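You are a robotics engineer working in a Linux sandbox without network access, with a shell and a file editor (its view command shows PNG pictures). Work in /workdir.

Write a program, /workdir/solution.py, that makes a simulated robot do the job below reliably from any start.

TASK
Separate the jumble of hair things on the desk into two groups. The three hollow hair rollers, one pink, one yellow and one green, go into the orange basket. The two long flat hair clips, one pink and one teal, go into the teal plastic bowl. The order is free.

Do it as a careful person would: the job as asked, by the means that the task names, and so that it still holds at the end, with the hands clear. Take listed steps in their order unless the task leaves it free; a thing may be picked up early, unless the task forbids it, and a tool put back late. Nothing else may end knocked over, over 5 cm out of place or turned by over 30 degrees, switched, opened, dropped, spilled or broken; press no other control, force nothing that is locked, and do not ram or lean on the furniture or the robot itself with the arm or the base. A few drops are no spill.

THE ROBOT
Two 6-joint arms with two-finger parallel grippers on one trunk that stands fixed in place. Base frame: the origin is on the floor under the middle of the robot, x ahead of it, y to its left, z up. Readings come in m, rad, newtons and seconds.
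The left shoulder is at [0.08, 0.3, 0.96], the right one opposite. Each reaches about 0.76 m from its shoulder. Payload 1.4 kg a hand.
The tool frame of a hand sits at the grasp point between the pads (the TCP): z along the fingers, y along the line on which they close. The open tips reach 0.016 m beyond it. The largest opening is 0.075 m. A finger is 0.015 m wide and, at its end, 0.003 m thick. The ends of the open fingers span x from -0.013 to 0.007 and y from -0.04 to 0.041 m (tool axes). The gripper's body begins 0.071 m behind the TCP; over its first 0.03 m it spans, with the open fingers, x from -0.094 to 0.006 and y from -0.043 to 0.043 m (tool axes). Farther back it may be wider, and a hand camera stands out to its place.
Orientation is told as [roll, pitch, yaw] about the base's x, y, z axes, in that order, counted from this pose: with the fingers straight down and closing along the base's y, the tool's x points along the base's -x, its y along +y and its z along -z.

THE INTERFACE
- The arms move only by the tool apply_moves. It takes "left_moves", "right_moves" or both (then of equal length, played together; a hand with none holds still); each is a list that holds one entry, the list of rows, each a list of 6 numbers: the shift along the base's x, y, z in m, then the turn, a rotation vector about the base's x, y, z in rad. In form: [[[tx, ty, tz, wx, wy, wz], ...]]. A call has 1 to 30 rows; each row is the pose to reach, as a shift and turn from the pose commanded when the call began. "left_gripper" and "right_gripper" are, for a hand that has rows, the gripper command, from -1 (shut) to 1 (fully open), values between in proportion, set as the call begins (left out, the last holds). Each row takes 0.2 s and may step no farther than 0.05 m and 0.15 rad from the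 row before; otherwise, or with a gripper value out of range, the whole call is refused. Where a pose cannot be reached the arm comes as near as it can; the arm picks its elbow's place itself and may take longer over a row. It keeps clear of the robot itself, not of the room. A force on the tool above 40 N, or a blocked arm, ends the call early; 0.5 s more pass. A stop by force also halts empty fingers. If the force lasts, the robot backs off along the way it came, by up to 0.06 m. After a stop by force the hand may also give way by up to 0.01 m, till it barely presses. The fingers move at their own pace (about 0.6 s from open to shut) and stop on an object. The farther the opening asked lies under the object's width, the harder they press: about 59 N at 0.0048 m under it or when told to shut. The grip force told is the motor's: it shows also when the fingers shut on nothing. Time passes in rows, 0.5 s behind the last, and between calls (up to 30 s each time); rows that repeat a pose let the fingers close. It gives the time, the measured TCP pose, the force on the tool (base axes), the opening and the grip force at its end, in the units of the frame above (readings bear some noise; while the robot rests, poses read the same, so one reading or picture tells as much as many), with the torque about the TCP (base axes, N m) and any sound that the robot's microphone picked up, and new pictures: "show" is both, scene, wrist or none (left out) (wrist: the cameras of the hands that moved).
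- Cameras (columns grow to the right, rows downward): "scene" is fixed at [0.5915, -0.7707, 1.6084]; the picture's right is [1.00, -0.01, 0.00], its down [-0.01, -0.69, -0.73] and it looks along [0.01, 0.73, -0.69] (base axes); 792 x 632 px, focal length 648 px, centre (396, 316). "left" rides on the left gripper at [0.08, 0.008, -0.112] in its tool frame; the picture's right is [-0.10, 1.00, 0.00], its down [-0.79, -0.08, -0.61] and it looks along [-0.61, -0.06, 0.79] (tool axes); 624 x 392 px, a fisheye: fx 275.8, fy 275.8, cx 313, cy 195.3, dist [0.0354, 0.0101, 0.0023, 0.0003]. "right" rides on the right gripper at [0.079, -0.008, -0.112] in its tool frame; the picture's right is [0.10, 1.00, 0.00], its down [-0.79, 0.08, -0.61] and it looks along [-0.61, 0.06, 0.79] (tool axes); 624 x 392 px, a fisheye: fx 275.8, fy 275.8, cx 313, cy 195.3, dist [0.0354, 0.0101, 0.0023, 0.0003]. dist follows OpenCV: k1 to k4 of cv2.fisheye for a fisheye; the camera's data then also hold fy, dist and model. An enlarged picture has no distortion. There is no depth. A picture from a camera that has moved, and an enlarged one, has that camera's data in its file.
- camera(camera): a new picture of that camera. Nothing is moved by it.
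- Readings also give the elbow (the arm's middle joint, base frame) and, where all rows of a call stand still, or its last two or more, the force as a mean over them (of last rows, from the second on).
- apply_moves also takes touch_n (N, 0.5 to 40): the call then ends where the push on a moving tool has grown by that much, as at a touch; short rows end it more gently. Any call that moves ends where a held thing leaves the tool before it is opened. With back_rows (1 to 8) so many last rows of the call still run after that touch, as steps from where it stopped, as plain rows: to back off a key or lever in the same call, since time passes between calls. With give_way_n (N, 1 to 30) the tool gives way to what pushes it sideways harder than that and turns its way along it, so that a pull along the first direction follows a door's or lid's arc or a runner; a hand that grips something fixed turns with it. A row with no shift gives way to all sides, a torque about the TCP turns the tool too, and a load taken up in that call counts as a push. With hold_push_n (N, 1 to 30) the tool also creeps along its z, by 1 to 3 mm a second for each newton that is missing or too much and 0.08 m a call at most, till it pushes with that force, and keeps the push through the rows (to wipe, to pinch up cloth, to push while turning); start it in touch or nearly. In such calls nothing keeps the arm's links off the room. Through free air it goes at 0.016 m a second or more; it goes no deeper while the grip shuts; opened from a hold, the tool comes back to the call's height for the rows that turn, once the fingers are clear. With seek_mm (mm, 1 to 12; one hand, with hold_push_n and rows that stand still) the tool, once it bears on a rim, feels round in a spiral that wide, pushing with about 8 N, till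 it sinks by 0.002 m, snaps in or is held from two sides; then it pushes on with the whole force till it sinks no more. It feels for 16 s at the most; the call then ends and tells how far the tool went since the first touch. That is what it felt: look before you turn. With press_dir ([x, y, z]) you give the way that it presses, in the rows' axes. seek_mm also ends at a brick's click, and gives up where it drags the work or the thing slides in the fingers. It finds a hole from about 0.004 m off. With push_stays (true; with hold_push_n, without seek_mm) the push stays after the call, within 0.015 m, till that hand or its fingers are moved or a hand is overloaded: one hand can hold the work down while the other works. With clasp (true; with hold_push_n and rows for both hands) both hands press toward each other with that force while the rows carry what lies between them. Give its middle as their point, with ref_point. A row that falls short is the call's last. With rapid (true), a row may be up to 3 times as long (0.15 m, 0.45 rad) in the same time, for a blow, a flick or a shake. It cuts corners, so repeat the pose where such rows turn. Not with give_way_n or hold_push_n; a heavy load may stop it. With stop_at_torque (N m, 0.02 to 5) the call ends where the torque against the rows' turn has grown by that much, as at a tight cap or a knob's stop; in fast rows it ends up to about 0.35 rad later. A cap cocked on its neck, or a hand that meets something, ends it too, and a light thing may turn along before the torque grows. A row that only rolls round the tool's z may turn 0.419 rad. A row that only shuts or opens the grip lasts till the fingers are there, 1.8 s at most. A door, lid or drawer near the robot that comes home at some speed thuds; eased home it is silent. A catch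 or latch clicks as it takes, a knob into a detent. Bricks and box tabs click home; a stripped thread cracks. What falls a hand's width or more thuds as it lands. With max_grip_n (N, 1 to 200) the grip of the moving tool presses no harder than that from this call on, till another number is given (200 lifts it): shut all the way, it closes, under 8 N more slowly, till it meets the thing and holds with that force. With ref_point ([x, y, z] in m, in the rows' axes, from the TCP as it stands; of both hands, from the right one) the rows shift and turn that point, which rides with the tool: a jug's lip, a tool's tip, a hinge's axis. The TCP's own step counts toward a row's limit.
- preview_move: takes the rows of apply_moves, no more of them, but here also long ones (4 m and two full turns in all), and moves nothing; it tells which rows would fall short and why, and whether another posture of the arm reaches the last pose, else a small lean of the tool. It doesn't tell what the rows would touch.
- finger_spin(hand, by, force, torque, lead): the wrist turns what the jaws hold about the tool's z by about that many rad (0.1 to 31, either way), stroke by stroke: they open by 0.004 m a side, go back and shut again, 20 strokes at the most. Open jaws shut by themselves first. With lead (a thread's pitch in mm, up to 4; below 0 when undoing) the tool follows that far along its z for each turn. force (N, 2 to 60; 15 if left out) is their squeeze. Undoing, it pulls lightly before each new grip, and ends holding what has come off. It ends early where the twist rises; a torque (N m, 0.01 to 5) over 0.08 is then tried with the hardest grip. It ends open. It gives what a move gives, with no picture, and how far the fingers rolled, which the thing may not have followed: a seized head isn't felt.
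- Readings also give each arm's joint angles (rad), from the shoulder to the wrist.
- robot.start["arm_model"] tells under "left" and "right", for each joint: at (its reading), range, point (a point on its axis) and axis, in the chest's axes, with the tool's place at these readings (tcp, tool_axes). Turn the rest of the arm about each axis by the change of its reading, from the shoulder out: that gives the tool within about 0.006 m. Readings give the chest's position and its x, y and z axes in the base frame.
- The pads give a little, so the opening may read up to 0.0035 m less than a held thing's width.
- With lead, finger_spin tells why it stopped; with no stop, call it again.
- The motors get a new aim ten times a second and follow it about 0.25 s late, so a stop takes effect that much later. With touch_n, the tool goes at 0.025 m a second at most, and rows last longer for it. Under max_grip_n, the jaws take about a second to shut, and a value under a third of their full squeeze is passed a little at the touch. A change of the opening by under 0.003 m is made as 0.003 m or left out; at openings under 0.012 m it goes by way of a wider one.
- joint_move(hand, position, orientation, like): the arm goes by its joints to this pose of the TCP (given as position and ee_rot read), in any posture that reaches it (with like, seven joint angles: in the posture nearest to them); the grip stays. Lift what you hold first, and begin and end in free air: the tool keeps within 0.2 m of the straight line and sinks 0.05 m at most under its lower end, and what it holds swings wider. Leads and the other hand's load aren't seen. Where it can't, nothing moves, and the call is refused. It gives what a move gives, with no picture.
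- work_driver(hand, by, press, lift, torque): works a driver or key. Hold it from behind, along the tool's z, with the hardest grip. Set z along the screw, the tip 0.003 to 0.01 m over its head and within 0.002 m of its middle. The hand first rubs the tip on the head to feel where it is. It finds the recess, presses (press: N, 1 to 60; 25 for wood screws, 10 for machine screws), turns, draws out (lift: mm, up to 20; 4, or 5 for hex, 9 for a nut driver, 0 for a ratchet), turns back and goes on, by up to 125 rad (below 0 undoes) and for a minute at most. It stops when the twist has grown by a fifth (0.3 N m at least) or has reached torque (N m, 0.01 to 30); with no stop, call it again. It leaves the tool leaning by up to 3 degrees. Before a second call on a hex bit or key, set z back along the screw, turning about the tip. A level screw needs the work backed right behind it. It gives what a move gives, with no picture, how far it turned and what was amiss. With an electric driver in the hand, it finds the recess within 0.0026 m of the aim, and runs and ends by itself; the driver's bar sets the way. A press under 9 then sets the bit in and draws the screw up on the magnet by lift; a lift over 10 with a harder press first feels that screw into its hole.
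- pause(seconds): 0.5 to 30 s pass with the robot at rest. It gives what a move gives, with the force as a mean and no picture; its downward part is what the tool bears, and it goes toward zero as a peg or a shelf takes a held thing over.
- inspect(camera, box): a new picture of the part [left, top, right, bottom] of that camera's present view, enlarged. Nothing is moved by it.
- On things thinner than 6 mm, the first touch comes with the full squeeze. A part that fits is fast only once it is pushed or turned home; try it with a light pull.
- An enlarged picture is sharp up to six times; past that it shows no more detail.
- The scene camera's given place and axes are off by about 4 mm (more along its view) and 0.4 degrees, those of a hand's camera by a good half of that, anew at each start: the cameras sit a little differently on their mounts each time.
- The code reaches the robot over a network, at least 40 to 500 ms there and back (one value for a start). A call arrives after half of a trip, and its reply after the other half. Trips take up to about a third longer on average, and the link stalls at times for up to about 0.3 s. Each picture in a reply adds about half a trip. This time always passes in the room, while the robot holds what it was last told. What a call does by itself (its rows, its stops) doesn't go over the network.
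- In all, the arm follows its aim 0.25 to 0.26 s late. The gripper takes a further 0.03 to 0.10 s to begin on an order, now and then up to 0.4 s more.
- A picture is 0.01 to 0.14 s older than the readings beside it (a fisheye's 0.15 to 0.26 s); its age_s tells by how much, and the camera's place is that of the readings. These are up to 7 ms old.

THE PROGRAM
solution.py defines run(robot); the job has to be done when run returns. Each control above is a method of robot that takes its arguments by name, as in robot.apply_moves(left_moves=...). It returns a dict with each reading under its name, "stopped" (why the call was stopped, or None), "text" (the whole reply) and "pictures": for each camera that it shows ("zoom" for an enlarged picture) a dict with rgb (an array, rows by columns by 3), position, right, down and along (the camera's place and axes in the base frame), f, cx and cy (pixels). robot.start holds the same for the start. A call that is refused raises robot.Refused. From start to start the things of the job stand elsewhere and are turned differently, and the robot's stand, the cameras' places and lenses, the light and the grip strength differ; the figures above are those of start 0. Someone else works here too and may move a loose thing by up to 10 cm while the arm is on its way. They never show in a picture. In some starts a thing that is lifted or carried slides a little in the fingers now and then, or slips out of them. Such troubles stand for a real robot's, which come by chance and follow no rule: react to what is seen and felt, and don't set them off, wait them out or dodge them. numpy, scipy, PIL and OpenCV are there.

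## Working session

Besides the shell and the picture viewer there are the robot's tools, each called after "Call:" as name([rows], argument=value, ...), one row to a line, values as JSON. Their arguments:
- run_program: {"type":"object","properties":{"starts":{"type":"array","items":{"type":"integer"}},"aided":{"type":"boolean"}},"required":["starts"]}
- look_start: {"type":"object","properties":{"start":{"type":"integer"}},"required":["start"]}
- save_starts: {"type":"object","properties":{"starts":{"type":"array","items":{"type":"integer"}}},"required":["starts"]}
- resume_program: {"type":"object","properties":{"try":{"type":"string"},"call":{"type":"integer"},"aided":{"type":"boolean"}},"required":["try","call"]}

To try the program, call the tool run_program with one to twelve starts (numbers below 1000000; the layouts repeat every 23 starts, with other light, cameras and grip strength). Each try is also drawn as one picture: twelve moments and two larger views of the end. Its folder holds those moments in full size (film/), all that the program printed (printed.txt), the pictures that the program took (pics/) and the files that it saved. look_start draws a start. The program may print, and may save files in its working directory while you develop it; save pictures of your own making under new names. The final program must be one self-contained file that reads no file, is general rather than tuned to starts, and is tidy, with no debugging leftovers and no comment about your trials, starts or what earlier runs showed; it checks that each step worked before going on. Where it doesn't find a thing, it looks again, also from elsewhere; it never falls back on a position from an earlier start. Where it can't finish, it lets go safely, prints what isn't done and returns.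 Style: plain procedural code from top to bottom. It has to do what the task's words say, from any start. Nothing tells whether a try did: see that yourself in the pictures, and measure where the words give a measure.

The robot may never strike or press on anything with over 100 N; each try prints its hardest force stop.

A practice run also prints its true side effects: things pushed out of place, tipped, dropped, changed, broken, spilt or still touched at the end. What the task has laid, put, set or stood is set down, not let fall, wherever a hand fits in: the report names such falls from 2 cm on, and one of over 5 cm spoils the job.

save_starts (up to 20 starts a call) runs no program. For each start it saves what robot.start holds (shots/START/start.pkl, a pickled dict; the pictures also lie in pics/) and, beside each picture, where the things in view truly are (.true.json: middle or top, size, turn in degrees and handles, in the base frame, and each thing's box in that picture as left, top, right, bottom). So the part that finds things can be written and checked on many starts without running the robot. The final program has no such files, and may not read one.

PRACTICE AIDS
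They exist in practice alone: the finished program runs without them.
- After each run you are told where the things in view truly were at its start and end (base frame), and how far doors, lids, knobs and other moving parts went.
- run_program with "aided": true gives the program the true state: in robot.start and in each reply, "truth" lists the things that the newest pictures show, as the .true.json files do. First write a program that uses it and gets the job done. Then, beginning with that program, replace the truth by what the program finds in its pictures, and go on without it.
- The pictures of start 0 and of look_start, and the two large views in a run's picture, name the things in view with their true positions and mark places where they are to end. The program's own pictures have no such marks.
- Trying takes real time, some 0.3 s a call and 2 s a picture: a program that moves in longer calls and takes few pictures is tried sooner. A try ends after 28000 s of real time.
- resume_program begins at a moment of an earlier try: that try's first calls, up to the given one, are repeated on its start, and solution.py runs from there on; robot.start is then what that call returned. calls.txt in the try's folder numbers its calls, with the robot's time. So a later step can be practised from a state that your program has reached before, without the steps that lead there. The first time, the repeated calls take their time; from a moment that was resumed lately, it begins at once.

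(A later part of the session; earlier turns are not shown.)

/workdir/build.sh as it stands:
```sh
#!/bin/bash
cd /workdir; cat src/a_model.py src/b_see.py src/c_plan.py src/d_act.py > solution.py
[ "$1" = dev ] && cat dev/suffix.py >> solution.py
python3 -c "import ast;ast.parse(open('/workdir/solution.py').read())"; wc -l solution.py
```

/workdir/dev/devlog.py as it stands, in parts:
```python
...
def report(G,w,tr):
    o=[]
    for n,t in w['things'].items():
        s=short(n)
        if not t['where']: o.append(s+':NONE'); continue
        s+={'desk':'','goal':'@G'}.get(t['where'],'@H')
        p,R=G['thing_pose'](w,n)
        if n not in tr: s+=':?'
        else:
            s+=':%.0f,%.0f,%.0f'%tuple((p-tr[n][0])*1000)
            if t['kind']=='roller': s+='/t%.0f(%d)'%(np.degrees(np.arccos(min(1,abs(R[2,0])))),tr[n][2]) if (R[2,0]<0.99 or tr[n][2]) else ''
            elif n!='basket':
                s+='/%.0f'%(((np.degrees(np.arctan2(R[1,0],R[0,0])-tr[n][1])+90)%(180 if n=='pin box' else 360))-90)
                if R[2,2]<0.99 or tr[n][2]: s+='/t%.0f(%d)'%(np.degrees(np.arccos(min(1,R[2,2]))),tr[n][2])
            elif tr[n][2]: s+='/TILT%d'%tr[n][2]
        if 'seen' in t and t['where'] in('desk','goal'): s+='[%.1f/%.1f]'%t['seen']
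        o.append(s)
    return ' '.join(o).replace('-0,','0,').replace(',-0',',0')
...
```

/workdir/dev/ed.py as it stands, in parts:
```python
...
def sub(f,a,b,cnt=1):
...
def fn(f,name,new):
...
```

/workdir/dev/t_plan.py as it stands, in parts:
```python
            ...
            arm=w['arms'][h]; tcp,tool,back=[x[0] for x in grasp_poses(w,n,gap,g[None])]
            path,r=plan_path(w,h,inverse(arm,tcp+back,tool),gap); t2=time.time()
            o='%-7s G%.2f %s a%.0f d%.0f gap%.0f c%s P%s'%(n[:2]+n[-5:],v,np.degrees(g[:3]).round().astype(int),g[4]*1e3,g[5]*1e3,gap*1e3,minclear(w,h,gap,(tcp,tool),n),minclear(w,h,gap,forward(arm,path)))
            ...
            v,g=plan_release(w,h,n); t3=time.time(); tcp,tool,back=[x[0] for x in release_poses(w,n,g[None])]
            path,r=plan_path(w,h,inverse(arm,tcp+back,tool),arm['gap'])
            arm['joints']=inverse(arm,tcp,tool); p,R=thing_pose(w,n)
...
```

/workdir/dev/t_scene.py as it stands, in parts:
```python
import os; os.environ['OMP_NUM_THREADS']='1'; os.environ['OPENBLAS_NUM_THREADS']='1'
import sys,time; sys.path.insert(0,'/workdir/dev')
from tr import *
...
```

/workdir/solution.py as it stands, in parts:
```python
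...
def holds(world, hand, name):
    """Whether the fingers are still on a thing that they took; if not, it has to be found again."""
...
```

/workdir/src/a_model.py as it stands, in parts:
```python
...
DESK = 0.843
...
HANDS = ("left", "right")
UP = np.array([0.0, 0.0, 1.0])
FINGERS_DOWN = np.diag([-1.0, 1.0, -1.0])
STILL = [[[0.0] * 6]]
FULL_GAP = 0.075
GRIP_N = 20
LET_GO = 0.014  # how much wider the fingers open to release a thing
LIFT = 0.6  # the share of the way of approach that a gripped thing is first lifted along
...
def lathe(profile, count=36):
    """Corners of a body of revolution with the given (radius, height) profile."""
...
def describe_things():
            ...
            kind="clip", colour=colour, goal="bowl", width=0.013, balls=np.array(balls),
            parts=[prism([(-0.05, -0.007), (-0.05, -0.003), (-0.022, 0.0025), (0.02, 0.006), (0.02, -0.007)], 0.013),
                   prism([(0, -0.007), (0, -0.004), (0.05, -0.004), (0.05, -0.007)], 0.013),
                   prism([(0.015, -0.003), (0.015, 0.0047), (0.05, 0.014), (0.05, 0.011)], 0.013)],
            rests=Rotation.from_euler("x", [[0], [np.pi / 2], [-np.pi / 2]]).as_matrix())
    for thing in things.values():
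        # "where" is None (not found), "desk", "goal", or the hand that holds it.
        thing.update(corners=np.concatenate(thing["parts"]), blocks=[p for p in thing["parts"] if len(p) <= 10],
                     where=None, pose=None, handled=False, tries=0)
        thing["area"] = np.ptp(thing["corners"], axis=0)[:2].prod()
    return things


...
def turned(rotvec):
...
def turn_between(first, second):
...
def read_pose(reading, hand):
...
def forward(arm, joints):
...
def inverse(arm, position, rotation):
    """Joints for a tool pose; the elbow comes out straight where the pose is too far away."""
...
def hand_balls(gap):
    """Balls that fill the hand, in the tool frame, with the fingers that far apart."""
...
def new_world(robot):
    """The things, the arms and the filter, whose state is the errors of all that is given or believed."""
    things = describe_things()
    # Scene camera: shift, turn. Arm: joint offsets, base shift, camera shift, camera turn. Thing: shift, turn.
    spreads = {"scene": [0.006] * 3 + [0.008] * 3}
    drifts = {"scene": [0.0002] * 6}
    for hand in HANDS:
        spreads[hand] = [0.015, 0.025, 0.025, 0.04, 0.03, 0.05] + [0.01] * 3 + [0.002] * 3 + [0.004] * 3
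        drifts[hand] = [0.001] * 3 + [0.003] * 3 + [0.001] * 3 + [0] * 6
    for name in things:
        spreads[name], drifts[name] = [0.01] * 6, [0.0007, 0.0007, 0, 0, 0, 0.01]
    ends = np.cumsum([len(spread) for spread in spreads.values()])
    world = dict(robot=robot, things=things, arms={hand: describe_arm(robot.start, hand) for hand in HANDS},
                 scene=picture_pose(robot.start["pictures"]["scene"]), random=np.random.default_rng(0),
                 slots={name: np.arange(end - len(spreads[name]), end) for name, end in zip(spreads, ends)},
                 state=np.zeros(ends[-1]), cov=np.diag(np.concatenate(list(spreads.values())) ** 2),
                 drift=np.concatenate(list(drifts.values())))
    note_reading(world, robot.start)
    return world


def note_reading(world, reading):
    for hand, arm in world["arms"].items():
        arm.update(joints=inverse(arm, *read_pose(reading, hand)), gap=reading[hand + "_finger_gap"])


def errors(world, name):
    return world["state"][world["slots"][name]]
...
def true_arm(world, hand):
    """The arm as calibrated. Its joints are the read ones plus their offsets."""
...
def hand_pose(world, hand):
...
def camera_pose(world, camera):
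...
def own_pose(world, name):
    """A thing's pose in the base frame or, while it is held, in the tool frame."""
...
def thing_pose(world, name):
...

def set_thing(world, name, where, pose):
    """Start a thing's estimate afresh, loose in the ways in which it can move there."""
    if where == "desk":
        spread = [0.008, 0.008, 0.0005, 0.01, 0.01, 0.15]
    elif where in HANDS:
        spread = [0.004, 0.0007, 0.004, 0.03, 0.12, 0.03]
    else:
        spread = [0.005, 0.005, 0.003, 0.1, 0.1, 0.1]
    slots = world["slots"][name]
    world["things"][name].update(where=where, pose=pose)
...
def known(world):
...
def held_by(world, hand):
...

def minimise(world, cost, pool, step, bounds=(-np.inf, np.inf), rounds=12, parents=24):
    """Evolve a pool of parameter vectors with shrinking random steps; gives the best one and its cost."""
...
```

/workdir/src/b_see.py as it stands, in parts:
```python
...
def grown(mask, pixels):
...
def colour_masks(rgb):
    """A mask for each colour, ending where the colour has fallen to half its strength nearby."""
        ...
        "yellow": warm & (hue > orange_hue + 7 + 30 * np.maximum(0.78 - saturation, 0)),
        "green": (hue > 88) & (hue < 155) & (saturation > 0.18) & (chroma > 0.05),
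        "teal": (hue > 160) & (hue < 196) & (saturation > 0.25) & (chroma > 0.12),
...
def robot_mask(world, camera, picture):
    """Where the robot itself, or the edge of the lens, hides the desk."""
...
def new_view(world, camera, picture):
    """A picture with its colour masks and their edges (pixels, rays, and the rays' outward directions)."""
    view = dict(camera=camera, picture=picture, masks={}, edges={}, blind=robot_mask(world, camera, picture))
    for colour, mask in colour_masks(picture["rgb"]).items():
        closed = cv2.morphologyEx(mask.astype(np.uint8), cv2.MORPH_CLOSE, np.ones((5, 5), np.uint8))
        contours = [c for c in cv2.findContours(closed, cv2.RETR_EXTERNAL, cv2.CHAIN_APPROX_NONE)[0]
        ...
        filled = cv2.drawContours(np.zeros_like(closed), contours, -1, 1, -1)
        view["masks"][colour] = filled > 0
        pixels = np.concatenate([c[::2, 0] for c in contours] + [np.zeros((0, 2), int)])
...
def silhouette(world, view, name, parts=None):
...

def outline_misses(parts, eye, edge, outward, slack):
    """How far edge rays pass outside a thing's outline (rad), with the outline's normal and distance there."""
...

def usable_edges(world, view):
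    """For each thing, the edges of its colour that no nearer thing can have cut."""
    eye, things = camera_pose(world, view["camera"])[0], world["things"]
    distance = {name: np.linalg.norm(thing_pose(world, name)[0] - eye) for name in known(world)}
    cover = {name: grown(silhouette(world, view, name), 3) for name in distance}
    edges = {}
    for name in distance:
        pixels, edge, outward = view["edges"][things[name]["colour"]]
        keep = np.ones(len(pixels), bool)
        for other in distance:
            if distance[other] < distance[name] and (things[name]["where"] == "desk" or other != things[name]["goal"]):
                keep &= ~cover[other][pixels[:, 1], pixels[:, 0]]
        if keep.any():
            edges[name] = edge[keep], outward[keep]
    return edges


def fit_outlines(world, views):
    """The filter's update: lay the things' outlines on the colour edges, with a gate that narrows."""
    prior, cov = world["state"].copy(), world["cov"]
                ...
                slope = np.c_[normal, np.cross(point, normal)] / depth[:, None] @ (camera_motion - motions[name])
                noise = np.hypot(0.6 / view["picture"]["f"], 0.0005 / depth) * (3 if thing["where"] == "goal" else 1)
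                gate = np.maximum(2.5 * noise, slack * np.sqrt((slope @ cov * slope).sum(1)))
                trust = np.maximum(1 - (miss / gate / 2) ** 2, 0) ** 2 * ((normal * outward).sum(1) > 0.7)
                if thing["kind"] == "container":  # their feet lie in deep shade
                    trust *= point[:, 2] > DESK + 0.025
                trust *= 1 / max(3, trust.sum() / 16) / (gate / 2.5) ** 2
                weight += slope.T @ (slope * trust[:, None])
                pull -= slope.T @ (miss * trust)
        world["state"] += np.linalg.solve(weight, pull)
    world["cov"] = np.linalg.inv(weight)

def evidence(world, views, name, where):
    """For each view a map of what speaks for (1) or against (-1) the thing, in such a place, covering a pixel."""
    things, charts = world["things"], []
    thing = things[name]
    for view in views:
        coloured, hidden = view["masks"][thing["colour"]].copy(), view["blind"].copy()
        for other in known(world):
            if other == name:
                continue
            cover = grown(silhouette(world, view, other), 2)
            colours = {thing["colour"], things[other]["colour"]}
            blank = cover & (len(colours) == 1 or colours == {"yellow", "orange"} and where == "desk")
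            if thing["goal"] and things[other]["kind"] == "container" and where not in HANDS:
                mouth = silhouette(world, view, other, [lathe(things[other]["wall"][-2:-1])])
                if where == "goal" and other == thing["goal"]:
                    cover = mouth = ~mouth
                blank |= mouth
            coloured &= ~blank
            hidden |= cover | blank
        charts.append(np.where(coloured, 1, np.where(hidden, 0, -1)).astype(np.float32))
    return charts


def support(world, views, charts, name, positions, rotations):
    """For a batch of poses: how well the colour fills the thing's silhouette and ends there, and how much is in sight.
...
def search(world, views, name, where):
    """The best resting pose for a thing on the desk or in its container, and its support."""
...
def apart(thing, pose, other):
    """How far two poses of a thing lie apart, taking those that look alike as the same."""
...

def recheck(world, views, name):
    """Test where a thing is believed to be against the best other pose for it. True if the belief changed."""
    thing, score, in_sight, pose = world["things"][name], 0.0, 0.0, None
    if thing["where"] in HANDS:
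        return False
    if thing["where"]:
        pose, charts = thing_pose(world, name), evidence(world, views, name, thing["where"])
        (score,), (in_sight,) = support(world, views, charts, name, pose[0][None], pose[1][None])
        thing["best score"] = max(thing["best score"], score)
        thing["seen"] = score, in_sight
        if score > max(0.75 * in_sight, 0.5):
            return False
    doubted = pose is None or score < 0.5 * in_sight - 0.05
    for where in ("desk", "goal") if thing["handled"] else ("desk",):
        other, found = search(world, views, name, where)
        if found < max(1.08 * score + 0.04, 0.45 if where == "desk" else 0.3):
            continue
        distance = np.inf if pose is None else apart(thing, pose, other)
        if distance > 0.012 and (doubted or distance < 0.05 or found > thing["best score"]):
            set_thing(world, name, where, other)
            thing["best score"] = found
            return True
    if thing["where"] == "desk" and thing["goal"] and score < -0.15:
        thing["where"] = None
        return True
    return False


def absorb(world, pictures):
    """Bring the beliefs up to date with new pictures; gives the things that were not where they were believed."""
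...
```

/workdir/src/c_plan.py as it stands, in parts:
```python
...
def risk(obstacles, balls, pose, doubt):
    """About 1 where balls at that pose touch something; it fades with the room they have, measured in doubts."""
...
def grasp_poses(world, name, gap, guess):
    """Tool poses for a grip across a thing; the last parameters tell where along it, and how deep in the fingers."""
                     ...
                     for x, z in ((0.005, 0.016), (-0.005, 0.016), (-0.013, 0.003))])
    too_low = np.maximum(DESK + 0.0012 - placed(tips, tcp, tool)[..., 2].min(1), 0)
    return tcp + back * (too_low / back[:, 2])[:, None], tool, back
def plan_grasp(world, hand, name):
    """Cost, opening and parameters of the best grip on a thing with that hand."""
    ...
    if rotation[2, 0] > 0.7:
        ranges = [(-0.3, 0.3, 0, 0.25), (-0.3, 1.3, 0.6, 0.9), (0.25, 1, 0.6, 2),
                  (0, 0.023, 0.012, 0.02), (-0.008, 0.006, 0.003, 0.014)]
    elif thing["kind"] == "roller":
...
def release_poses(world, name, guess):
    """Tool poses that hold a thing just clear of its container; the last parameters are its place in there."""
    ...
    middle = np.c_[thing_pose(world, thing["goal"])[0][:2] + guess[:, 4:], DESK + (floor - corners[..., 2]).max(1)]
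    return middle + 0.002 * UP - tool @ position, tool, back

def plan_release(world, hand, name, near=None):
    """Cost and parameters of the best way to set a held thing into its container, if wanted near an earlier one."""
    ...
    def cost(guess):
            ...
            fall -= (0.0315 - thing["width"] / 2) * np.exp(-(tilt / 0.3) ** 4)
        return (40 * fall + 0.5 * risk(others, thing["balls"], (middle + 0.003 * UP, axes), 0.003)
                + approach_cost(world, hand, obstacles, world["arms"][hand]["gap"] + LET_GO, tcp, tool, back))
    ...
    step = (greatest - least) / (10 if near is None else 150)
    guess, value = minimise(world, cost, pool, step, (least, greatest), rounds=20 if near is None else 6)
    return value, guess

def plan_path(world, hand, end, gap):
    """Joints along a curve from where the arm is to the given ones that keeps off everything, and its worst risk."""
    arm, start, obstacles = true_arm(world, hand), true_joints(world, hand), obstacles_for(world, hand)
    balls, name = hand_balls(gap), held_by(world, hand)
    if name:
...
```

```bash
cd /workdir && python3 - <<'EOF'
import sys; sys.path.insert(0,'/workdir/dev')
from ed import *
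fn('a_model.py','minimise','''
def minimise(world, cost, pool, step, bounds=(-np.inf, np.inf), rounds=16, parents=24):
    """Let the best of a pool of parameter vectors descend by shrinking random steps; gives the winner and its cost."""
    value, random = cost(pool), world["random"]
    for size, keep in zip(np.geomspace(1.3, 0.2, rounds), np.geomspace(parents, 1, rounds).astype(int)):
        pool = pool[np.argsort(value)[:keep]]
        broods = (len(pool), 8 * parents // len(pool))
        jumps = random.normal(size=broods + pool.shape[1:]) * random.uniform(0, size, broods + (1,)) * step
        jumps[:, 0] = 0
        young = np.clip(pool[:, None] + jumps, *bounds)
        values = cost(np.vstack(young)).reshape(broods)
        pool, value = young[np.arange(len(pool)), values.argmin(1)], values.min(1)
    return pool[value.argmin()], value.min()
''')
fn('a_model.py','note_reading','''
def note_reading(world, reading):
    for hand, arm in world["arms"].items():
        arm.update(joints=inverse(arm, *read_pose(reading, hand)), gap=reading[hand + "_finger_gap"],
                   force=np.array(reading[hand + "_ft_force"]))
''')
fn('a_model.py','set_thing','''
def set_thing(world, name, where, pose):
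    """Start a thing's estimate afresh, loose in the ways in which it can move there."""
    spread = [0.0015, 0.0005, 0.0015, 0.01, 0.04, 0.01] if where in HANDS else [0.008, 0.008, 0.0005, 0.01, 0.01, 0.15]
    slots = world["slots"][name]
    world["things"][name].update(where=where, pose=pose)
    world["state"][slots] = world["cov"][slots, :] = world["cov"][:, slots] = 0
    world["cov"][slots, slots] = np.square(spread)
''')
sub('a_model.py','where=None, pose=None, handled=False, tries=0)','where=None, pose=None, seen=False, best_score=0, handled=False, tries=0)')
sub('b_see.py','"best score"','"best_score"',9)
sub('b_see.py','(hue > 88) & (hue < 155)','(hue > 72) & (hue < 155)')
sub('b_see.py','''    view = dict(camera=camera, picture=picture, masks={}, edges={}, blind=robot_mask(world, camera, picture))
    for colour, mask in colour_masks(picture["rgb"]).items():
''','''    view = dict(camera=camera, picture=picture, masks=colour_masks(picture["rgb"]), patches={}, edges={},
                blind=robot_mask(world, camera, picture))
    for colour, mask in view["masks"].items():
''')
sub('b_see.py','view["masks"][colour] = filled > 0','view["patches"][colour] = filled > 0')
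sub('b_see.py','''"""A picture with its colour masks and their edges (pixels, rays, and the rays' outward directions)."""''','''"""A picture with its colour masks, their filled patches and the patches' edges (pixels, rays, outward ways)."""''')
sub('b_see.py','''def outline_misses(''','''def mouth(world, view, name):
    return silhouette(world, view, name, [lathe(world["things"][name]["wall"][-2:-1])])


def alike(world, name, other):
    """Whether colour alone cannot be trusted to tell two things apart."""
    colours = {world["things"][name]["colour"], world["things"][other]["colour"]}
    return len(colours) == 1 or colours == {"yellow", "orange"}


def outline_misses(''')
fn('b_see.py','usable_edges','''
def usable_edges(world, view):
    """For each thing outside the containers, the edges of its colour that no other thing can have made."""
    eye, things = camera_pose(world, view["camera"])[0], world["things"]
    distance = {name: np.linalg.norm(thing_pose(world, name)[0] - eye)
                for name in known(world) if things[name]["where"] != "goal"}
    cover = {name: grown(silhouette(world, view, name), 3) for name in distance}
    edges = {}
    for name in distance:
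        pixels, edge, outward = view["edges"][things[name]["colour"]]
        keep = np.ones(len(pixels), bool)
        for other in set(distance) - {name}:
            if (distance[other] < distance[name] or things[name]["where"] in HANDS
                    or things[name]["goal"] and alike(world, name, other)):
                keep &= ~cover[other][pixels[:, 1], pixels[:, 0]]
        if keep.any():
            edges[name] = edge[keep], outward[keep]
    return edges
''')
sub('b_see.py','''                noise = np.hypot(0.6 / view["picture"]["f"], 0.0005 / depth) * (3 if thing["where"] == "goal" else 1)
''','''                noise = np.hypot(0.6 / view["picture"]["f"], 0.0005 / depth)
''')
sub('b_see.py','''                    trust *= point[:, 2] > DESK + 0.025
''','''                    trust *= point[:, 2] > DESK + 0.025
                if thing["where"] in HANDS:  # only an end that sticks out of the fingers' shade tells of a slide
                    tcp, tool = hand_pose(world, thing["where"])
                    trust *= (np.abs(normal @ tool[:, 1]) < 0.7) * (((point - tcp) @ tool)[:, ::2].max(1) > 0.014)
''')
fn('b_see.py','evidence','''
def evidence(world, views, name, where):
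    """For each view a map of what speaks for (1) or against (-1) the thing, in such a place, covering a pixel."""
    things, charts = world["things"], []
    thing = things[name]
    for view in views:
        if where == "goal":
            inside = mouth(world, view, thing["goal"])
            coloured = view["patches"][thing["colour"]] & inside
            against = view["masks"][things[thing["goal"]]["colour"]] & ~grown(~inside, 2)
        else:
            coloured, against = view["patches"][thing["colour"]].copy(), ~view["blind"]
            for other in set(known(world)) - {name}:
                cover = grown(silhouette(world, view, other), 2)
                against &= ~cover
                if alike(world, name, other):
                    coloured &= ~cover
                elif other == thing["goal"]:
                    coloured &= ~(cover if thing["handled"] else mouth(world, view, other))
        charts.append(np.where(coloured, 1, -1 * against).astype(np.float32))
    return charts
''')
fn('b_see.py','recheck','''
def recheck(world, views, name):
    """Test where a thing is believed to be against the best other pose for it. True if the belief changed."""
    thing, score, in_sight = world["things"][name], 0.0, 0.0
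    pose = thing_pose(world, name) if thing["where"] else None
    places = ["desk", "goal"] if thing["handled"] and not alike(world, name, thing["goal"]) else ["desk"]
    if thing["where"] in places:
        charts = evidence(world, views, name, thing["where"])
        (score,), (in_sight,) = support(world, views, charts, name, pose[0][None], pose[1][None])
    thing.update(seen=score > max(0.4 * in_sight, 0.1), best_score=max(thing["best_score"], score))
    thing["dbg"] = score, in_sight
    if score > max(0.75 * in_sight, 0.5):
        return False
    doubted = pose is None or score < 0.5 * in_sight - 0.05
    for where in places:
        other, found = search(world, views, name, where)
        least = 0.3 if where == "goal" else 1.1 if thing["where"] == "goal" else 0.45
        if found < max(1.08 * score + 0.04, least):
            continue
        distance = np.inf if pose is None else apart(thing, pose, other)
        if distance > 0.012 and (doubted or distance < 0.05 or found > min(thing["best_score"], 1.1)):
            set_thing(world, name, where, other)
            thing.update(seen=True, best_score=found)
            return True
    if thing["where"] == "desk" and thing["goal"] and score < -0.15:
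        thing["where"] = None
        return True
    return False
''')
fn('b_see.py','absorb','''
def allow_for_drift(world):
    """Between looks all errors wander a little, and a held thing may sink or swing between the pads."""
    world["cov"] += np.diag(world["drift"] ** 2)
    for hand in HANDS:
        name = held_by(world, hand)
        if name:
            sink = 0.003 * np.r_[hand_pose(world, hand)[1][2] * [1, 0, 1], 0, 0, 0]
            swing = 0.06 * np.r_[np.cross([0, 1, 0], own_pose(world, name)[0]), 0, 1, 0]
            world["cov"][np.ix_(*[world["slots"][name]] * 2)] += np.outer(sink, sink) + np.outer(swing, swing)


def absorb(world, pictures):
    """Bring the beliefs up to date with new pictures; gives the things that were not where they were believed."""
    allow_for_drift(world)
    things, state, cov = world["things"], world["state"].copy(), world["cov"].copy()
    views = [new_view(world, camera, picture) for camera, picture in pictures.items()]
    fit_outlines(world, views)
    changed = []
    for name, thing in things.items():
        before = thing_pose(world, name)[0] if thing["where"] else None
        if thing["where"] in HANDS or not recheck(world, views, name):
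            continue
        changed.append(name)
        for rider in things:
            if things[rider]["goal"] == name and things[rider]["where"] == "goal":
                position, rotation = thing_pose(world, rider)
                set_thing(world, rider, "goal", (position + thing_pose(world, name)[0] - before, rotation))
    if changed:
        world.update(state=state, cov=cov)
        for name in changed:
            set_thing(world, name, things[name]["where"], things[name]["pose"])
        fit_outlines(world, views)
    return changed
''')
sub('c_plan.py','''(-0.3, 1.3, 0.6, 0.9), (0.25, 1, 0.6, 2),
                  (0, 0.023, 0.012, 0.02), (-0.008, 0.006, 0.003, 0.014)]''','''(-0.3, 1.3, 0.66, 0.9), (0.25, 1, 0.6, 2),
                  (0, 0.023, 0.017, 0.02), (-0.008, 0.006, 0.001, 0.014)]''')
sub('c_plan.py','rounds=20 if near is None else 6)','rounds=30 if near is None else 6, parents=48)')
sub('c_plan.py','DESK + 0.0012 - placed','DESK + 0.0006 - placed')
sub('c_plan.py','return middle + 0.002 * UP - tool @ position','return middle + 0.004 * UP - tool @ position')
sub('c_plan.py','return (40 * fall + 0.5 * risk(others, thing["balls"], (middle + 0.003 * UP, axes), 0.003)','return (30 * fall + (fall / 0.045) ** 4 + 0.5 * risk(others, thing["balls"], (middle, axes), 0.003)')
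EOF
cat > src/d_act.py <<'EOF'
# ---------------------------------------------------------------- moving

def command(world, **arguments):
    """One call of apply_moves; true if it ran to its end."""
    try:
        reading = world["robot"].apply_moves(**arguments)
    except world["robot"].Refused:
        return False
    note_reading(world, reading)
    return not reading["stopped"]


def rows_along(world, hand, path, count=None, pace=1.0):
    """Evenly spaced rows that take the tool from where it is read through a path of true joints."""
    arm = world["arms"][hand]
    joints = np.vstack([arm["joints"], path - errors(world, hand)[:6]])
    positions, rotations = forward(arm, joints)
    steps = np.maximum(np.linalg.norm(np.diff(positions, axis=0), axis=1) / 0.025,
                       np.linalg.norm(turn_between(rotations[:-1], rotations[1:]), axis=1) / 0.1)
    progress = np.r_[0, np.cumsum(steps + 1e-9)]
    stops = np.linspace(0, progress[-1], 1 + (count or min(int(progress[-1] / pace) + 1, 30)))[1:]
    position, rotation = forward(arm, np.column_stack([np.interp(stops, progress, angle) for angle in joints.T]))
    return [np.c_[position - positions[0], turn_between(rotations[0], rotation)].tolist()]


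def follow(world, hand, path, pace=1.0):
    return command(world, **{hand + "_moves": rows_along(world, hand, path, pace=pace)})


def line_to(world, hand, position, rotation):
    start, turn = hand_pose(world, hand)
    share = np.linspace(0, 1, 13)[1:, None]
    return inverse(true_arm(world, hand), start + share * (position - start),
                   turned(share * turn_between(turn, rotation)) @ turn)


def settle(world, hand, position, rotation, tolerance):
    """Go straight to a pose, and make up for what the soft joints fall short by. False if the tool met something."""
    for step in range(10):
        tcp, tool = hand_pose(world, hand)
        miss = np.hypot(np.linalg.norm(tcp - position), 0.06 * np.linalg.norm(turn_between(tool, rotation)))
        if miss < tolerance + 0.0003 * step:
            return True
        pressing = step and position[2] < tcp[2] and world["arms"][hand]["force"][2] > 7
        if pressing or not follow(world, hand, line_to(world, hand, position, rotation), pace=0.5):
            return False
    return miss < tolerance + 0.006


def set_gap(world, hand, gap):
    command(world, **{hand + "_moves": STILL, hand + "_gripper": float(min(2 * gap / FULL_GAP - 1, 1))},
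            max_grip_n=GRIP_N)


def look(world, hands):
    """Look from the scene camera and these hands till all is at rest. True if the plan at hand no longer holds."""
    things, upset = world["things"], False
    goals = [thing["goal"] for thing in things.values() if thing["where"] in HANDS]
    for _ in range(3):
        reading = world["robot"].apply_moves(show="both", **{hand + "_moves": STILL for hand in hands})
        note_reading(world, reading)
        changed = [things[name] for name in absorb(world, reading["pictures"])]
        if all(thing["where"] == "goal" for thing in changed):
            return upset or any(thing["goal"] in goals for thing in changed)
        upset = True
    return True


def travel(world, hand, position, rotation):
    """Take a clear path to a pose, with a look after each leg. False once anything has turned out otherwise."""
    arm = true_arm(world, hand)
    path, danger = plan_path(world, hand, inverse(arm, position, rotation))
    if danger > 2:
        return False
    way = np.cumsum(np.linalg.norm(np.diff(forward(arm, path)[0], axis=0), axis=1))
    legs = int(way[-1] / 0.14) + 1
    for leg in np.split(path[1:], np.searchsorted(way, way[-1] * np.arange(1, legs) / legs)):
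        arrived = follow(world, hand, leg)
        check_grip(world, hand)
        if look(world, [hand]) or not arrived:
            return False
    return True


def lookout(hand, x, y, z, tilt):
    """A pose high above the desk from which a hand's camera sees its side of it."""
    return np.array([x, y if hand == "left" else -y, z]), turned([0, -tilt, 0]) @ FINGERS_DOWN


def raise_hands(world):
    """Both hands go up from where they start, and only then forward to their lookouts."""
    moves = {}
    for hand in HANDS:
        above = line_to(world, hand, *lookout(hand, hand_pose(world, hand)[0][0], LOOKOUTS[0][1], 1.03, 0.2))
        path = np.vstack([above, inverse(true_arm(world, hand), *lookout(hand, *LOOKOUTS[0]))])
        moves[hand + "_moves"] = rows_along(world, hand, path, count=18)
    command(world, **moves)


def withdraw(world, hand, spot=LOOKOUTS[0]):
    """Take a hand to a lookout, unless it is there."""
    position, rotation = lookout(hand, *spot)
    if np.linalg.norm(hand_pose(world, hand)[0] - position) > 0.05:
        follow(world, hand, plan_path(world, hand, inverse(true_arm(world, hand), position, rotation))[0])


# ---------------------------------------------------------------- the job

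def check_grip(world, hand):
    """Whether the fingers are still on what they took; if not, that has to be found again."""
    name = held_by(world, hand)
    if name and world["arms"][hand]["gap"] < 0.4 * world["things"][name]["width"]:
        world["things"][name]["where"] = None
    return held_by(world, hand) is not None


def take_in_hand(world, hand, name):
    """Believe a thing held: shutting has centred it between the pads and turned it along them."""
    (position, rotation), (tcp, tool) = thing_pose(world, name), hand_pose(world, hand)
    position, rotation = (position - tcp) @ tool, tool.T @ rotation
    if world["things"][name]["kind"] == "clip":
        face = rotation[:, 1 + np.abs(rotation[1, 1:]).argmax()]
        square = np.cross(face, [0, np.sign(face[1]), 0])
    else:
        square = np.cross(rotation[:, 0], rotation[:, 0] * [1, 0, 1])
    set_thing(world, name, hand, (position * [1, 0, 1], turned(square) @ rotation))


def pick(world, hand, name, gap, grasp):
    """Grip a thing and lift it a little. True if it is held."""
    thing = world["things"][name]
    set_gap(world, hand, gap)
    tcp, tool, back = (part[0] for part in grasp_poses(world, name, gap, grasp[None]))
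    if not travel(world, hand, tcp + back, tool):
        return False
    thing["tries"] += 1
    tcp, tool, back = (part[0] for part in grasp_poses(world, name, gap, grasp[None]))
    arrived = settle(world, hand, tcp + 0.45 * back, tool, 0.005)
    if not look(world, [hand]) and arrived and thing["seen"]:
        tcp, tool, back = (part[0] for part in grasp_poses(world, name, gap, grasp[None]))
        settle(world, hand, tcp, tool, 0.0015 if thing["kind"] == "clip" else 0.003)
        set_gap(world, hand, 0)
        thing["handled"] = True
        if 0.4 * thing["width"] < world["arms"][hand]["gap"] < thing["width"] + 0.008:
            take_in_hand(world, hand, name)
            back = LIFT * back
        else:
            set_gap(world, hand, gap)
    settle(world, hand, tcp + back, tool, 0.015)
    check_grip(world, hand)
    look(world, [hand])
    return check_grip(world, hand)


def place(world, hand, name):
    """Carry a held thing to its container, lower it till it all but rests, let go and back off."""
    container = world["things"][world["things"][name]["goal"]]
    for _ in range(8):
        if not check_grip(world, hand):
            return
        release = plan_release(world, hand, name)[1]
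        tcp, tool, back = (part[0] for part in release_poses(world, name, release[None]))
        if not travel(world, hand, tcp + back, tool) or not check_grip(world, hand):
            continue
        release = plan_release(world, hand, name, near=release)[1]
        tcp, tool, back = (part[0] for part in release_poses(world, name, release[None]))
        arrived = settle(world, hand, tcp + 0.3 * back, tool, 0.005)
        if not look(world, [hand]) and arrived and container["seen"] and check_grip(world, hand):
            tcp, tool, back = (part[0] for part in release_poses(world, name, release[None]))
            settle(world, hand, tcp, tool, 0.003)
            set_thing(world, name, "goal", thing_pose(world, name))
            set_gap(world, hand, world["arms"][hand]["gap"] + LET_GO)
        settle(world, hand, tcp + back, tool, 0.015)


def next_grasp(world):
    """The easiest grip on any thing that is still to be put away: hand, thing, opening, parameters."""
    things, plans = world["things"], []
    for name, thing in things.items():
        if thing["goal"] and thing["where"] == "desk" and things[thing["goal"]]["where"] and thing["tries"] < 6:
            ends = np.array([thing_pose(world, name)[0], thing_pose(world, thing["goal"])[0]])
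            hand = min(HANDS, key=lambda h: np.linalg.norm(ends - world["arms"][h]["base"], axis=1).max())
            cost, gap, grasp = plan_grasp(world, hand, name)
            cost += 10 * (thing["kind"] == "clip") + 0.5 * alike(world, name, thing["goal"])
            plans.append((cost, hand, name, gap, grasp))
    return min(plans, key=lambda plan: plan[0])[1:] if plans else None


def missing(world):
    return [name for name, thing in world["things"].items() if thing["kind"] != "box" and not thing["where"]]


def undone(world):
    return [name for name, thing in world["things"].items() if thing["goal"] and thing["where"] != "goal"]


def survey(world):
    """Look over the desk with both hands raised, from one lookout after the other while anything is missing."""
    for spot in LOOKOUTS:
        for hand in HANDS:
            withdraw(world, hand, spot)
        look(world, HANDS)
        if not missing(world):
            break
    return missing(world)


def run(robot):
    world = new_world(robot)
    absorb(world, {"scene": robot.start["pictures"]["scene"]})
    raise_hands(world)
    lost = survey(world)
    for _ in range(3):
        for _ in range(20):
            plan = next_grasp(world)
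            if not plan:
                break
            hand, name = plan[:2]
            withdraw(world, HANDS[1 - HANDS.index(hand)])
            if pick(world, *plan):
                place(world, hand, name)
            if set(missing(world)) - set(lost):
                lost = survey(world)
        lost = survey(world)
        if not undone(world):
            break
    for name in undone(world):
        print(f"Not done: the {name} is not in the {world['things'][name]['goal']}.")
EOF
python3 - <<'EOF'
import sys; sys.path.insert(0,'/workdir/dev')
from ed import *
sub('a_model.py','STILL = [','LOOKOUTS = [(0.45, 0.27, 1.07, 0.44), (0.54, 0.25, 1.08, 0.7), (0.46, 0.11, 1.08, 0.5)]  # x, y, z, tilt\nSTILL = [')
sub('c_plan.py','def plan_path(world, hand, end, gap):','def plan_path(world, hand, end):')
sub('c_plan.py','balls, name = hand_balls(gap), held_by','balls, name = hand_balls(arm["gap"]), held_by')
EOF
sed -i "s/if 'seen' in t and/if 'dbg' in t and/; s/%t\['seen'\]/%t['dbg']/" dev/devlog.py
sed -i "s/path,r=plan_path(w,h,inverse(arm,tcp+back,tool),gap)/arm['gap']=gap; path,r=plan_path(w,h,inverse(arm,tcp+back,tool))/; s/tool),arm\['gap'\])/tool))/" dev/t_plan.py
./build.sh dev; cd dev; python3 t_scene.py 0 1 2 3 4 5 6 7
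```

```text
1088 solution.py
0 1.1s bab:12,1,0 bob:7,4,0/-1 pib:13,-0,-0/-1 pir:13,5,-0 grr:14,6,-0 yer:13,5,-0 pic:10,4,-0/-0 tec:10,5,-0/-1
1 1.3s bab:4,-1,0 bob:3,3,0/-1 pin box:? pir:4,-5,-0 grr:3,-4,-0 yer:4,-5,-0 pic:4,2,-0/1 tec:5,-13,-0/183
2 1.2s bab:7,-11,0 bob:6,-12,-0/228 pib:4,-9,0/0 pir:101,-595,0 green roller:NONE yer:5,-13,-0 pic:4,-27,-0/178 teal clip:NONE
3 1.1s bab:0,-5,0 bob:-4,-4,-0/249 pib:-3,-5,-0/-0 pir:159,-572,-0 grr:-3,-8,-0 yer:-2,-8,-0 pic:-3,-19,-0/178 teal clip:NONE
4 1.4s bab:2,0,0 bob:-2,2,0/-0 pin box:? pir:3,0,-0 grr:2,-2,-0 yer:2,1,-0 pic:-2,3,0/-0 tec:-1,1,-0/-1
5 1.5s bab:-1,2,0 bob:-2,-1,0/0 pib:-4,0,-0/-1 pir:286,-422,0 grr:-3,9,-0 yer:-3,1,-0 pic:-2,1,0/-0 tec:-1,0,0/-0
6 1.3s bab:3,4,0 bob:3,5,0/1 pin box:? pir:225,-476,-13 LYING green roller:NONE yer:-3,7,-0 pic:2,5,-0/181 tec:1,4,-0/1
7 1.2s bab:5,2,0 bowl:NONE pin box:? pir:91,-594,-0 green roller:NONE yer:1,-2,-0 pic:3,-8,-0/178 teal clip:NONE
```

Call:
run_program(starts=[1,2,3,4], aided=true)

```text
start 1: the program ran to its end; ended at 332 s after 149 calls; force stops 0; side effects: none; picture: runs/007_start1/film.png
truly, at the start (base frame, m): hair roller middle [0.51, 0.267, 0.874], turned 165.0 degrees; roller basket middle [0.609, -0.011, 0.897], turned -95.0 degrees; hair roller middle [0.574, 0.267, 0.874], turned 131.0 degrees; hair roller middle [0.644, 0.248, 0.874], turned 93.0 degrees; sectioning clip middle [0.513, -0.224, 0.847], turned -93.0 degrees; tint bowl middle [0.597, -0.348, 0.872], turned -96.0 degrees; sectioning clip middle [0.53, -0.187, 0.847], turned -93.0 degrees; sectioning clip jaw middle [0.513, -0.23, 0.854], turned to -0.0 degrees (shut 0.0, open 24.0); sectioning clip jaw middle [0.53, -0.194, 0.854], turned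 to -0.0 degrees (shut 0.0, open 24.0); second station desk right drawer middle [0.559, -0.345, 0.735], slid to 0.0 (shut 0.0, open 0.25); hair ties box middle [0.571, -0.509, 0.863], turned -95.0 degrees; hair oil bottle middle [0.504, -0.584, 0.908], turned -95.0 degrees; samples box middle [0.732, -0.331, 0.914], turned -95.0 degrees; samples box middle [0.738, -0.265, 0.914], turned -95.0 degrees; sample box middle [0.74, -0.233, 0.893], turned -95.0 degrees; samples box middle [0.743, -0.199, 0.914], turned -95.0 degrees
truly, at the end (base frame, m): hair roller middle [0.558, 0.021, 0.878], turned 140.0 degrees; roller basket middle [0.609, -0.011, 0.897], turned -95.0 degrees; hair roller middle [0.558, -0.041, 0.878], turned 135.0 degrees; hair roller middle [0.611, 0.049, 0.878], turned 46.0 degrees; sectioning clip middle [0.586, -0.323, 0.862], turned -158.0 degrees; tint bowl middle [0.583, -0.342, 0.872], turned -96.0 degrees; sectioning clip middle [0.587, -0.326, 0.876], turned -50.0 degrees; sectioning clip jaw middle [0.591, -0.333, 0.879], turned to -0.0 degrees (shut 0.0, open 24.0); sectioning clip jaw middle [0.578, -0.326, 0.867], turned to -0.0 degrees (shut 0.0, open 24.0); samples box middle [0.732, -0.331, 0.914], turned -95.0 degrees; samples box middle [0.738, -0.265, 0.914], turned -95.0 degrees; hair ties box middle [0.571, -0.509, 0.863], turned -95.0 degrees; samples box middle [0.743, -0.199, 0.914], turned -95.0 degrees; hair pins box middle [0.759, 0.277, 0.928], turned -87.0 degrees; sample box middle [0.74, -0.233, 0.893], turned -95.0 degrees; hair oil bottle middle [0.504, -0.584, 0.908], turned -95.0 degrees
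truly, parts that move: sectioning clip jaw turns from 0 (shut) to 24 (open) degrees: -0 at the start, -0 to -0 on the way, -0 at the end; sectioning clip jaw turns from 0 (shut) to 24 (open) degrees: -0 at the start, -0 to -0 on the way, -0 at the end; second station desk right drawer slides from 0 (shut) to 250 (open) mm: 0 at the start, 0 to 0 on the way, 0 at the end; second station desk left drawer slides from 0 (shut) to 250 (open) mm: 0 at the start, 0 to 0 on the way, 0 at the end; sectioning clip jaw turns from 0 (shut) to 24 (open) degrees: 4.4 at the start, 1.5 to 4.4 on the way, 1.5 at the end; sectioning clip jaw turns from 0 (shut) to 24 (open) degrees: -0 at the start, -0 to -0 on the way, -0 at the end; sectioning clip jaw turns from 0 (shut) to 24 (open) degrees: -0 at the start, -0 to -0 on the way, -0 at the end; sectioning clip jaw turns from 0 (shut) to 24 (open) degrees: -0 at the start, -0 to -0 on the way, -0 at the end

start 2: the program ran to its end; ended at 337 s after 164 calls; force stops 1, the hardest at 40 N; side effects: none; picture: runs/007_start2/film.png
truly, at the start (base frame, m): hair roller middle [0.635, 0.155, 0.874], turned 160.0 degrees; roller basket middle [0.589, -0.016, 0.897], turned -92.0 degrees; hair roller middle [0.506, 0.237, 0.874], turned -168.0 degrees; hair roller middle [0.506, 0.377, 0.874], turned -156.0 degrees; sectioning clip middle [0.504, -0.233, 0.847], turned -90.0 degrees; tint bowl middle [0.531, -0.37, 0.872], turned -92.0 degrees; sectioning clip middle [0.519, -0.196, 0.847], turned -90.0 degrees; sectioning clip jaw middle [0.504, -0.24, 0.854], turned to -0.0 degrees (shut 0.0, open 24.0); sectioning clip jaw middle [0.519, -0.202, 0.854], turned to -0.0 degrees (shut 0.0, open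 24.0); second station desk right drawer middle [0.556, -0.352, 0.735], slid to 0.0 (shut 0.0, open 0.25); hair ties box middle [0.576, -0.516, 0.863], turned -92.0 degrees; hair oil bottle middle [0.513, -0.593, 0.908], turned -92.0 degrees; second station desk left drawer middle [0.571, 0.072, 0.735], slid to 0.0 (shut 0.0, open 0.25); hair pins box middle [0.725, 0.28, 0.928], turned -84.0 degrees; samples box middle [0.728, -0.329, 0.914], turned -92.0 degrees; samples box middle [0.73, -0.263, 0.914], turned -92.0 degrees
truly, at the end (base frame, m): hair roller middle [0.574, 0.022, 0.878], turned -131.0 degrees; roller basket middle [0.589, -0.016, 0.897], turned -92.0 degrees; hair roller middle [0.544, 0.004, 0.878], turned -177.0 degrees; hair roller middle [0.532, -0.054, 0.878], turned -168.0 degrees; sectioning clip middle [0.533, -0.348, 0.862], turned -157.0 degrees; tint bowl middle [0.532, -0.367, 0.872], turned -92.0 degrees; sectioning clip middle [0.535, -0.344, 0.877], turned -16.0 degrees; sectioning clip jaw middle [0.542, -0.347, 0.883], turned to -0.0 degrees (shut 0.0, open 24.0); sectioning clip jaw middle [0.526, -0.351, 0.867], turned to -0.0 degrees (shut 0.0, open 24.0); hair pins box middle [0.725, 0.28, 0.928], turned -84.0 degrees; samples box middle [0.73, -0.263, 0.914], turned -92.0 degrees; samples box middle [0.728, -0.329, 0.914], turned -92.0 degrees; samples box middle [0.733, -0.197, 0.914], turned -92.0 degrees; sample box middle [0.731, -0.231, 0.893], turned -92.0 degrees; hair ties box middle [0.576, -0.516, 0.863], turned -92.0 degrees; samples box middle [0.735, -0.131, 0.914], turned -92.0 degrees
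truly, parts that move: sectioning clip jaw turns from 0 (shut) to 24 (open) degrees: -0 at the start, -0 to -0 on the way, -0 at the end; sectioning clip jaw turns from 0 (shut) to 24 (open) degrees: -0 at the start, -0 to -0 on the way, -0 at the end; second station desk right drawer slides from 0 (shut) to 250 (open) mm: 0 at the start, 0 to 0 on the way, 0 at the end; second station desk left drawer slides from 0 (shut) to 250 (open) mm: 0 at the start, 0 to 0 on the way, 0 at the end; sectioning clip jaw turns from 0 (shut) to 24 (open) degrees: -0 at the start, -0 to 5 on the way, 5 at the end; sectioning clip jaw turns from 0 (shut) to 24 (open) degrees: -0 at the start, -0 to -0 on the way, -0 at the end; sectioning clip jaw turns from 0 (shut) to 24 (open) degrees: -0 at the start, -0 to -0 on the way, -0 at the end; sectioning clip jaw turns from 0 (shut) to 24 (open) degrees: -0 at the start, -0 to -0 on the way, -0 at the end

start 3: the program ran to its end; ended at 288 s after 140 calls; force stops 0; side effects: none; picture: runs/007_start3/film.png
truly, at the start (base frame, m): hair roller middle [0.61, 0.164, 0.874], turned 175.0 degrees; roller basket middle [0.604, -0.009, 0.897], turned -88.0 degrees; hair roller middle [0.584, 0.26, 0.874], turned -168.0 degrees; hair roller middle [0.513, 0.373, 0.874], turned -114.0 degrees; sectioning clip middle [0.534, -0.231, 0.847], turned -86.0 degrees; tint bowl middle [0.571, -0.366, 0.872], turned -88.0 degrees; sectioning clip middle [0.547, -0.193, 0.847], turned -86.0 degrees; sectioning clip jaw middle [0.535, -0.238, 0.854], turned to -0.0 degrees (shut 0.0, open 24.0); sectioning clip jaw middle [0.547, -0.199, 0.854], turned to -0.0 degrees (shut 0.0, open 24.0); second station desk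 right drawer middle [0.595, -0.346, 0.735], slid to 0.0 (shut 0.0, open 0.25); hair ties box middle [0.626, -0.508, 0.863], turned -88.0 degrees; second station desk left drawer middle [0.581, 0.078, 0.735], slid to 0.0 (shut 0.0, open 0.25); hair pins box middle [0.719, 0.295, 0.928], turned -80.0 degrees; hair oil bottle middle [0.568, -0.59, 0.908], turned -88.0 degrees; samples box middle [0.764, -0.311, 0.914], turned -88.0 degrees; samples box middle [0.762, -0.246, 0.914], turned -88.0 degrees
truly, at the end (base frame, m): hair roller middle [0.586, 0.045, 0.878], turned -177.0 degrees; roller basket middle [0.604, -0.009, 0.897], turned -88.0 degrees; hair roller middle [0.542, 0.017, 0.865], turned 163.0 degrees; hair roller middle [0.546, -0.033, 0.878], turned -119.0 degrees; sectioning clip middle [0.571, -0.347, 0.862], turned -168.0 degrees; tint bowl middle [0.568, -0.363, 0.872], turned -90.0 degrees; sectioning clip middle [0.57, -0.348, 0.876], turned -18.0 degrees; sectioning clip jaw middle [0.576, -0.352, 0.881], turned to -0.0 degrees (shut 0.0, open 24.0); sectioning clip jaw middle [0.563, -0.348, 0.867], turned to -0.0 degrees (shut 0.0, open 24.0); hair pins box middle [0.719, 0.295, 0.928], turned -80.0 degrees; samples box middle [0.762, -0.246, 0.914], turned -88.0 degrees; samples box middle [0.764, -0.311, 0.914], turned -88.0 degrees; hair ties box middle [0.626, -0.508, 0.863], turned -88.0 degrees; samples box middle [0.76, -0.18, 0.914], turned -88.0 degrees; balayage board middle [0.512, 0.65, 1.057], turned -26.0 degrees; sample box middle [0.761, -0.214, 0.893], turned -88.0 degrees
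truly, parts that move: sectioning clip jaw turns from 0 (shut) to 24 (open) degrees: -0 at the start, -0 to -0 on the way, -0 at the end; sectioning clip jaw turns from 0 (shut) to 24 (open) degrees: -0 at the start, -0 to -0 on the way, -0 at the end; second station desk right drawer slides from 0 (shut) to 250 (open) mm: 0 at the start, 0 to 0 on the way, 0 at the end; second station desk left drawer slides from 0 (shut) to 250 (open) mm: 0 at the start, 0 to 0 on the way, 0 at the end; sectioning clip jaw turns from 0 (shut) to 24 (open) degrees: -0 at the start, -0 to -0 on the way, -0 at the end; sectioning clip jaw turns from 0 (shut) to 24 (open) degrees: 0 at the start, 0 to 0 on the way, -0 at the end; sectioning clip jaw turns from 0 (shut) to 24 (open) degrees: 0 at the start, 0 to 0 on the way, 0 at the end; sectioning clip jaw turns from 0 (shut) to 24 (open) degrees: -0 at the start, -0 to -0 on the way, -0 at the end

start 4: the program ran to its end; ended at 291 s after 151 calls; force stops 0; side effects: sectioning clip jaw is still touched; picture: runs/007_start4/film.png
truly, at the start (base frame, m): hair roller middle [0.481, 0.305, 0.874], turned -86.0 degrees; roller basket middle [0.622, 0.04, 0.897], turned -87.0 degrees; hair roller middle [0.57, 0.394, 0.874], turned 165.0 degrees; hair roller middle [0.652, 0.365, 0.874], turned -129.0 degrees; sectioning clip middle [0.557, -0.184, 0.847], turned -85.0 degrees; tint bowl middle [0.596, -0.318, 0.872], turned -87.0 degrees; sectioning clip middle [0.569, -0.145, 0.847], turned -85.0 degrees; sectioning clip jaw middle [0.557, -0.191, 0.854], turned to -0.0 degrees (shut 0.0, open 24.0); sectioning clip jaw middle [0.569, -0.152, 0.854], turned to -0.0 degrees (shut 0.0, open 24.0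); second station desk right drawer middle [0.619, -0.298, 0.735], slid to 0.0 (shut 0.0, open 0.25); hair ties box middle [0.653, -0.459, 0.863], turned -87.0 degrees; hair oil bottle middle [0.598, -0.542, 0.908], turned -87.0 degrees; balayage board middle [0.516, 0.697, 1.057], turned -25.0 degrees; white cart top right drawer middle [0.482, 0.735, 0.786], slid to 0.0 (shut 0.0, open 0.304); samples box middle [0.788, -0.26, 0.914], turned -87.0 degrees; samples box middle [0.785, -0.194, 0.914], turned -87.0 degrees
truly, at the end (base frame, m): hair roller middle [0.568, 0.061, 0.878], turned -108.0 degrees; roller basket middle [0.622, 0.04, 0.897], turned -87.0 degrees; hair roller middle [0.57, 0.002, 0.878], turned 155.0 degrees; hair roller middle [0.603, 0.103, 0.878], turned 177.0 degrees; sectioning clip middle [0.591, -0.304, 0.862], turned -178.0 degrees; tint bowl middle [0.589, -0.321, 0.872], turned -89.0 degrees; sectioning clip middle [0.452, -0.276, 1.053], turned -2.0 degrees; sectioning clip jaw middle [0.456, -0.275, 1.062], turned to -0.0 degrees (shut 0.0, open 24.0); sectioning clip jaw middle [0.583, -0.304, 0.867], turned to -0.0 degrees (shut 0.0, open 24.0); hair pins box middle [0.731, 0.346, 0.928], turned -79.0 degrees; hair ties box middle [0.653, -0.459, 0.863], turned -87.0 degrees; hair oil bottle middle [0.598, -0.542, 0.908], turned -87.0 degrees; samples box middle [0.788, -0.26, 0.914], turned -87.0 degrees; second station desk right drawer middle [0.619, -0.298, 0.735], slid to 0.0 (shut 0.0, open 0.25); samples box middle [0.785, -0.194, 0.914], turned -87.0 degrees; samples box middle [0.781, -0.128, 0.914], turned -87.0 degrees
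truly, parts that move: sectioning clip jaw turns from 0 (shut) to 24 (open) degrees: -0 at the start, -0 to -0 on the way, -0 at the end; sectioning clip jaw turns from 0 (shut) to 24 (open) degrees: -0 at the start, -0 to -0 on the way, -0 at the end; second station desk right drawer slides from 0 (shut) to 250 (open) mm: 0 at the start, 0 to 0 on the way, 0 at the end; white cart top right drawer slides from 0 (shut) to 304 (open) mm: 0 at the start, 0 to 0 on the way, 0 at the end; second station desk left drawer slides from 0 (shut) to 250 (open) mm: 0 at the start, 0 to 0 on the way, 0 at the end; sectioning clip jaw turns from 0 (shut) to 24 (open) degrees: 3.1 at the start, 3.1 to 3.1 on the way, 3.1 at the end; sectioning clip jaw turns from 0 (shut) to 24 (open) degrees: -0 at the start, -0 to -0 on the way, -0 at the end; sectioning clip jaw turns from 0 (shut) to 24 (open) degrees: -0 at the start, -0 to -0 on the way, -0 at the end
Not done: the teal clip is not in the bowl.
```

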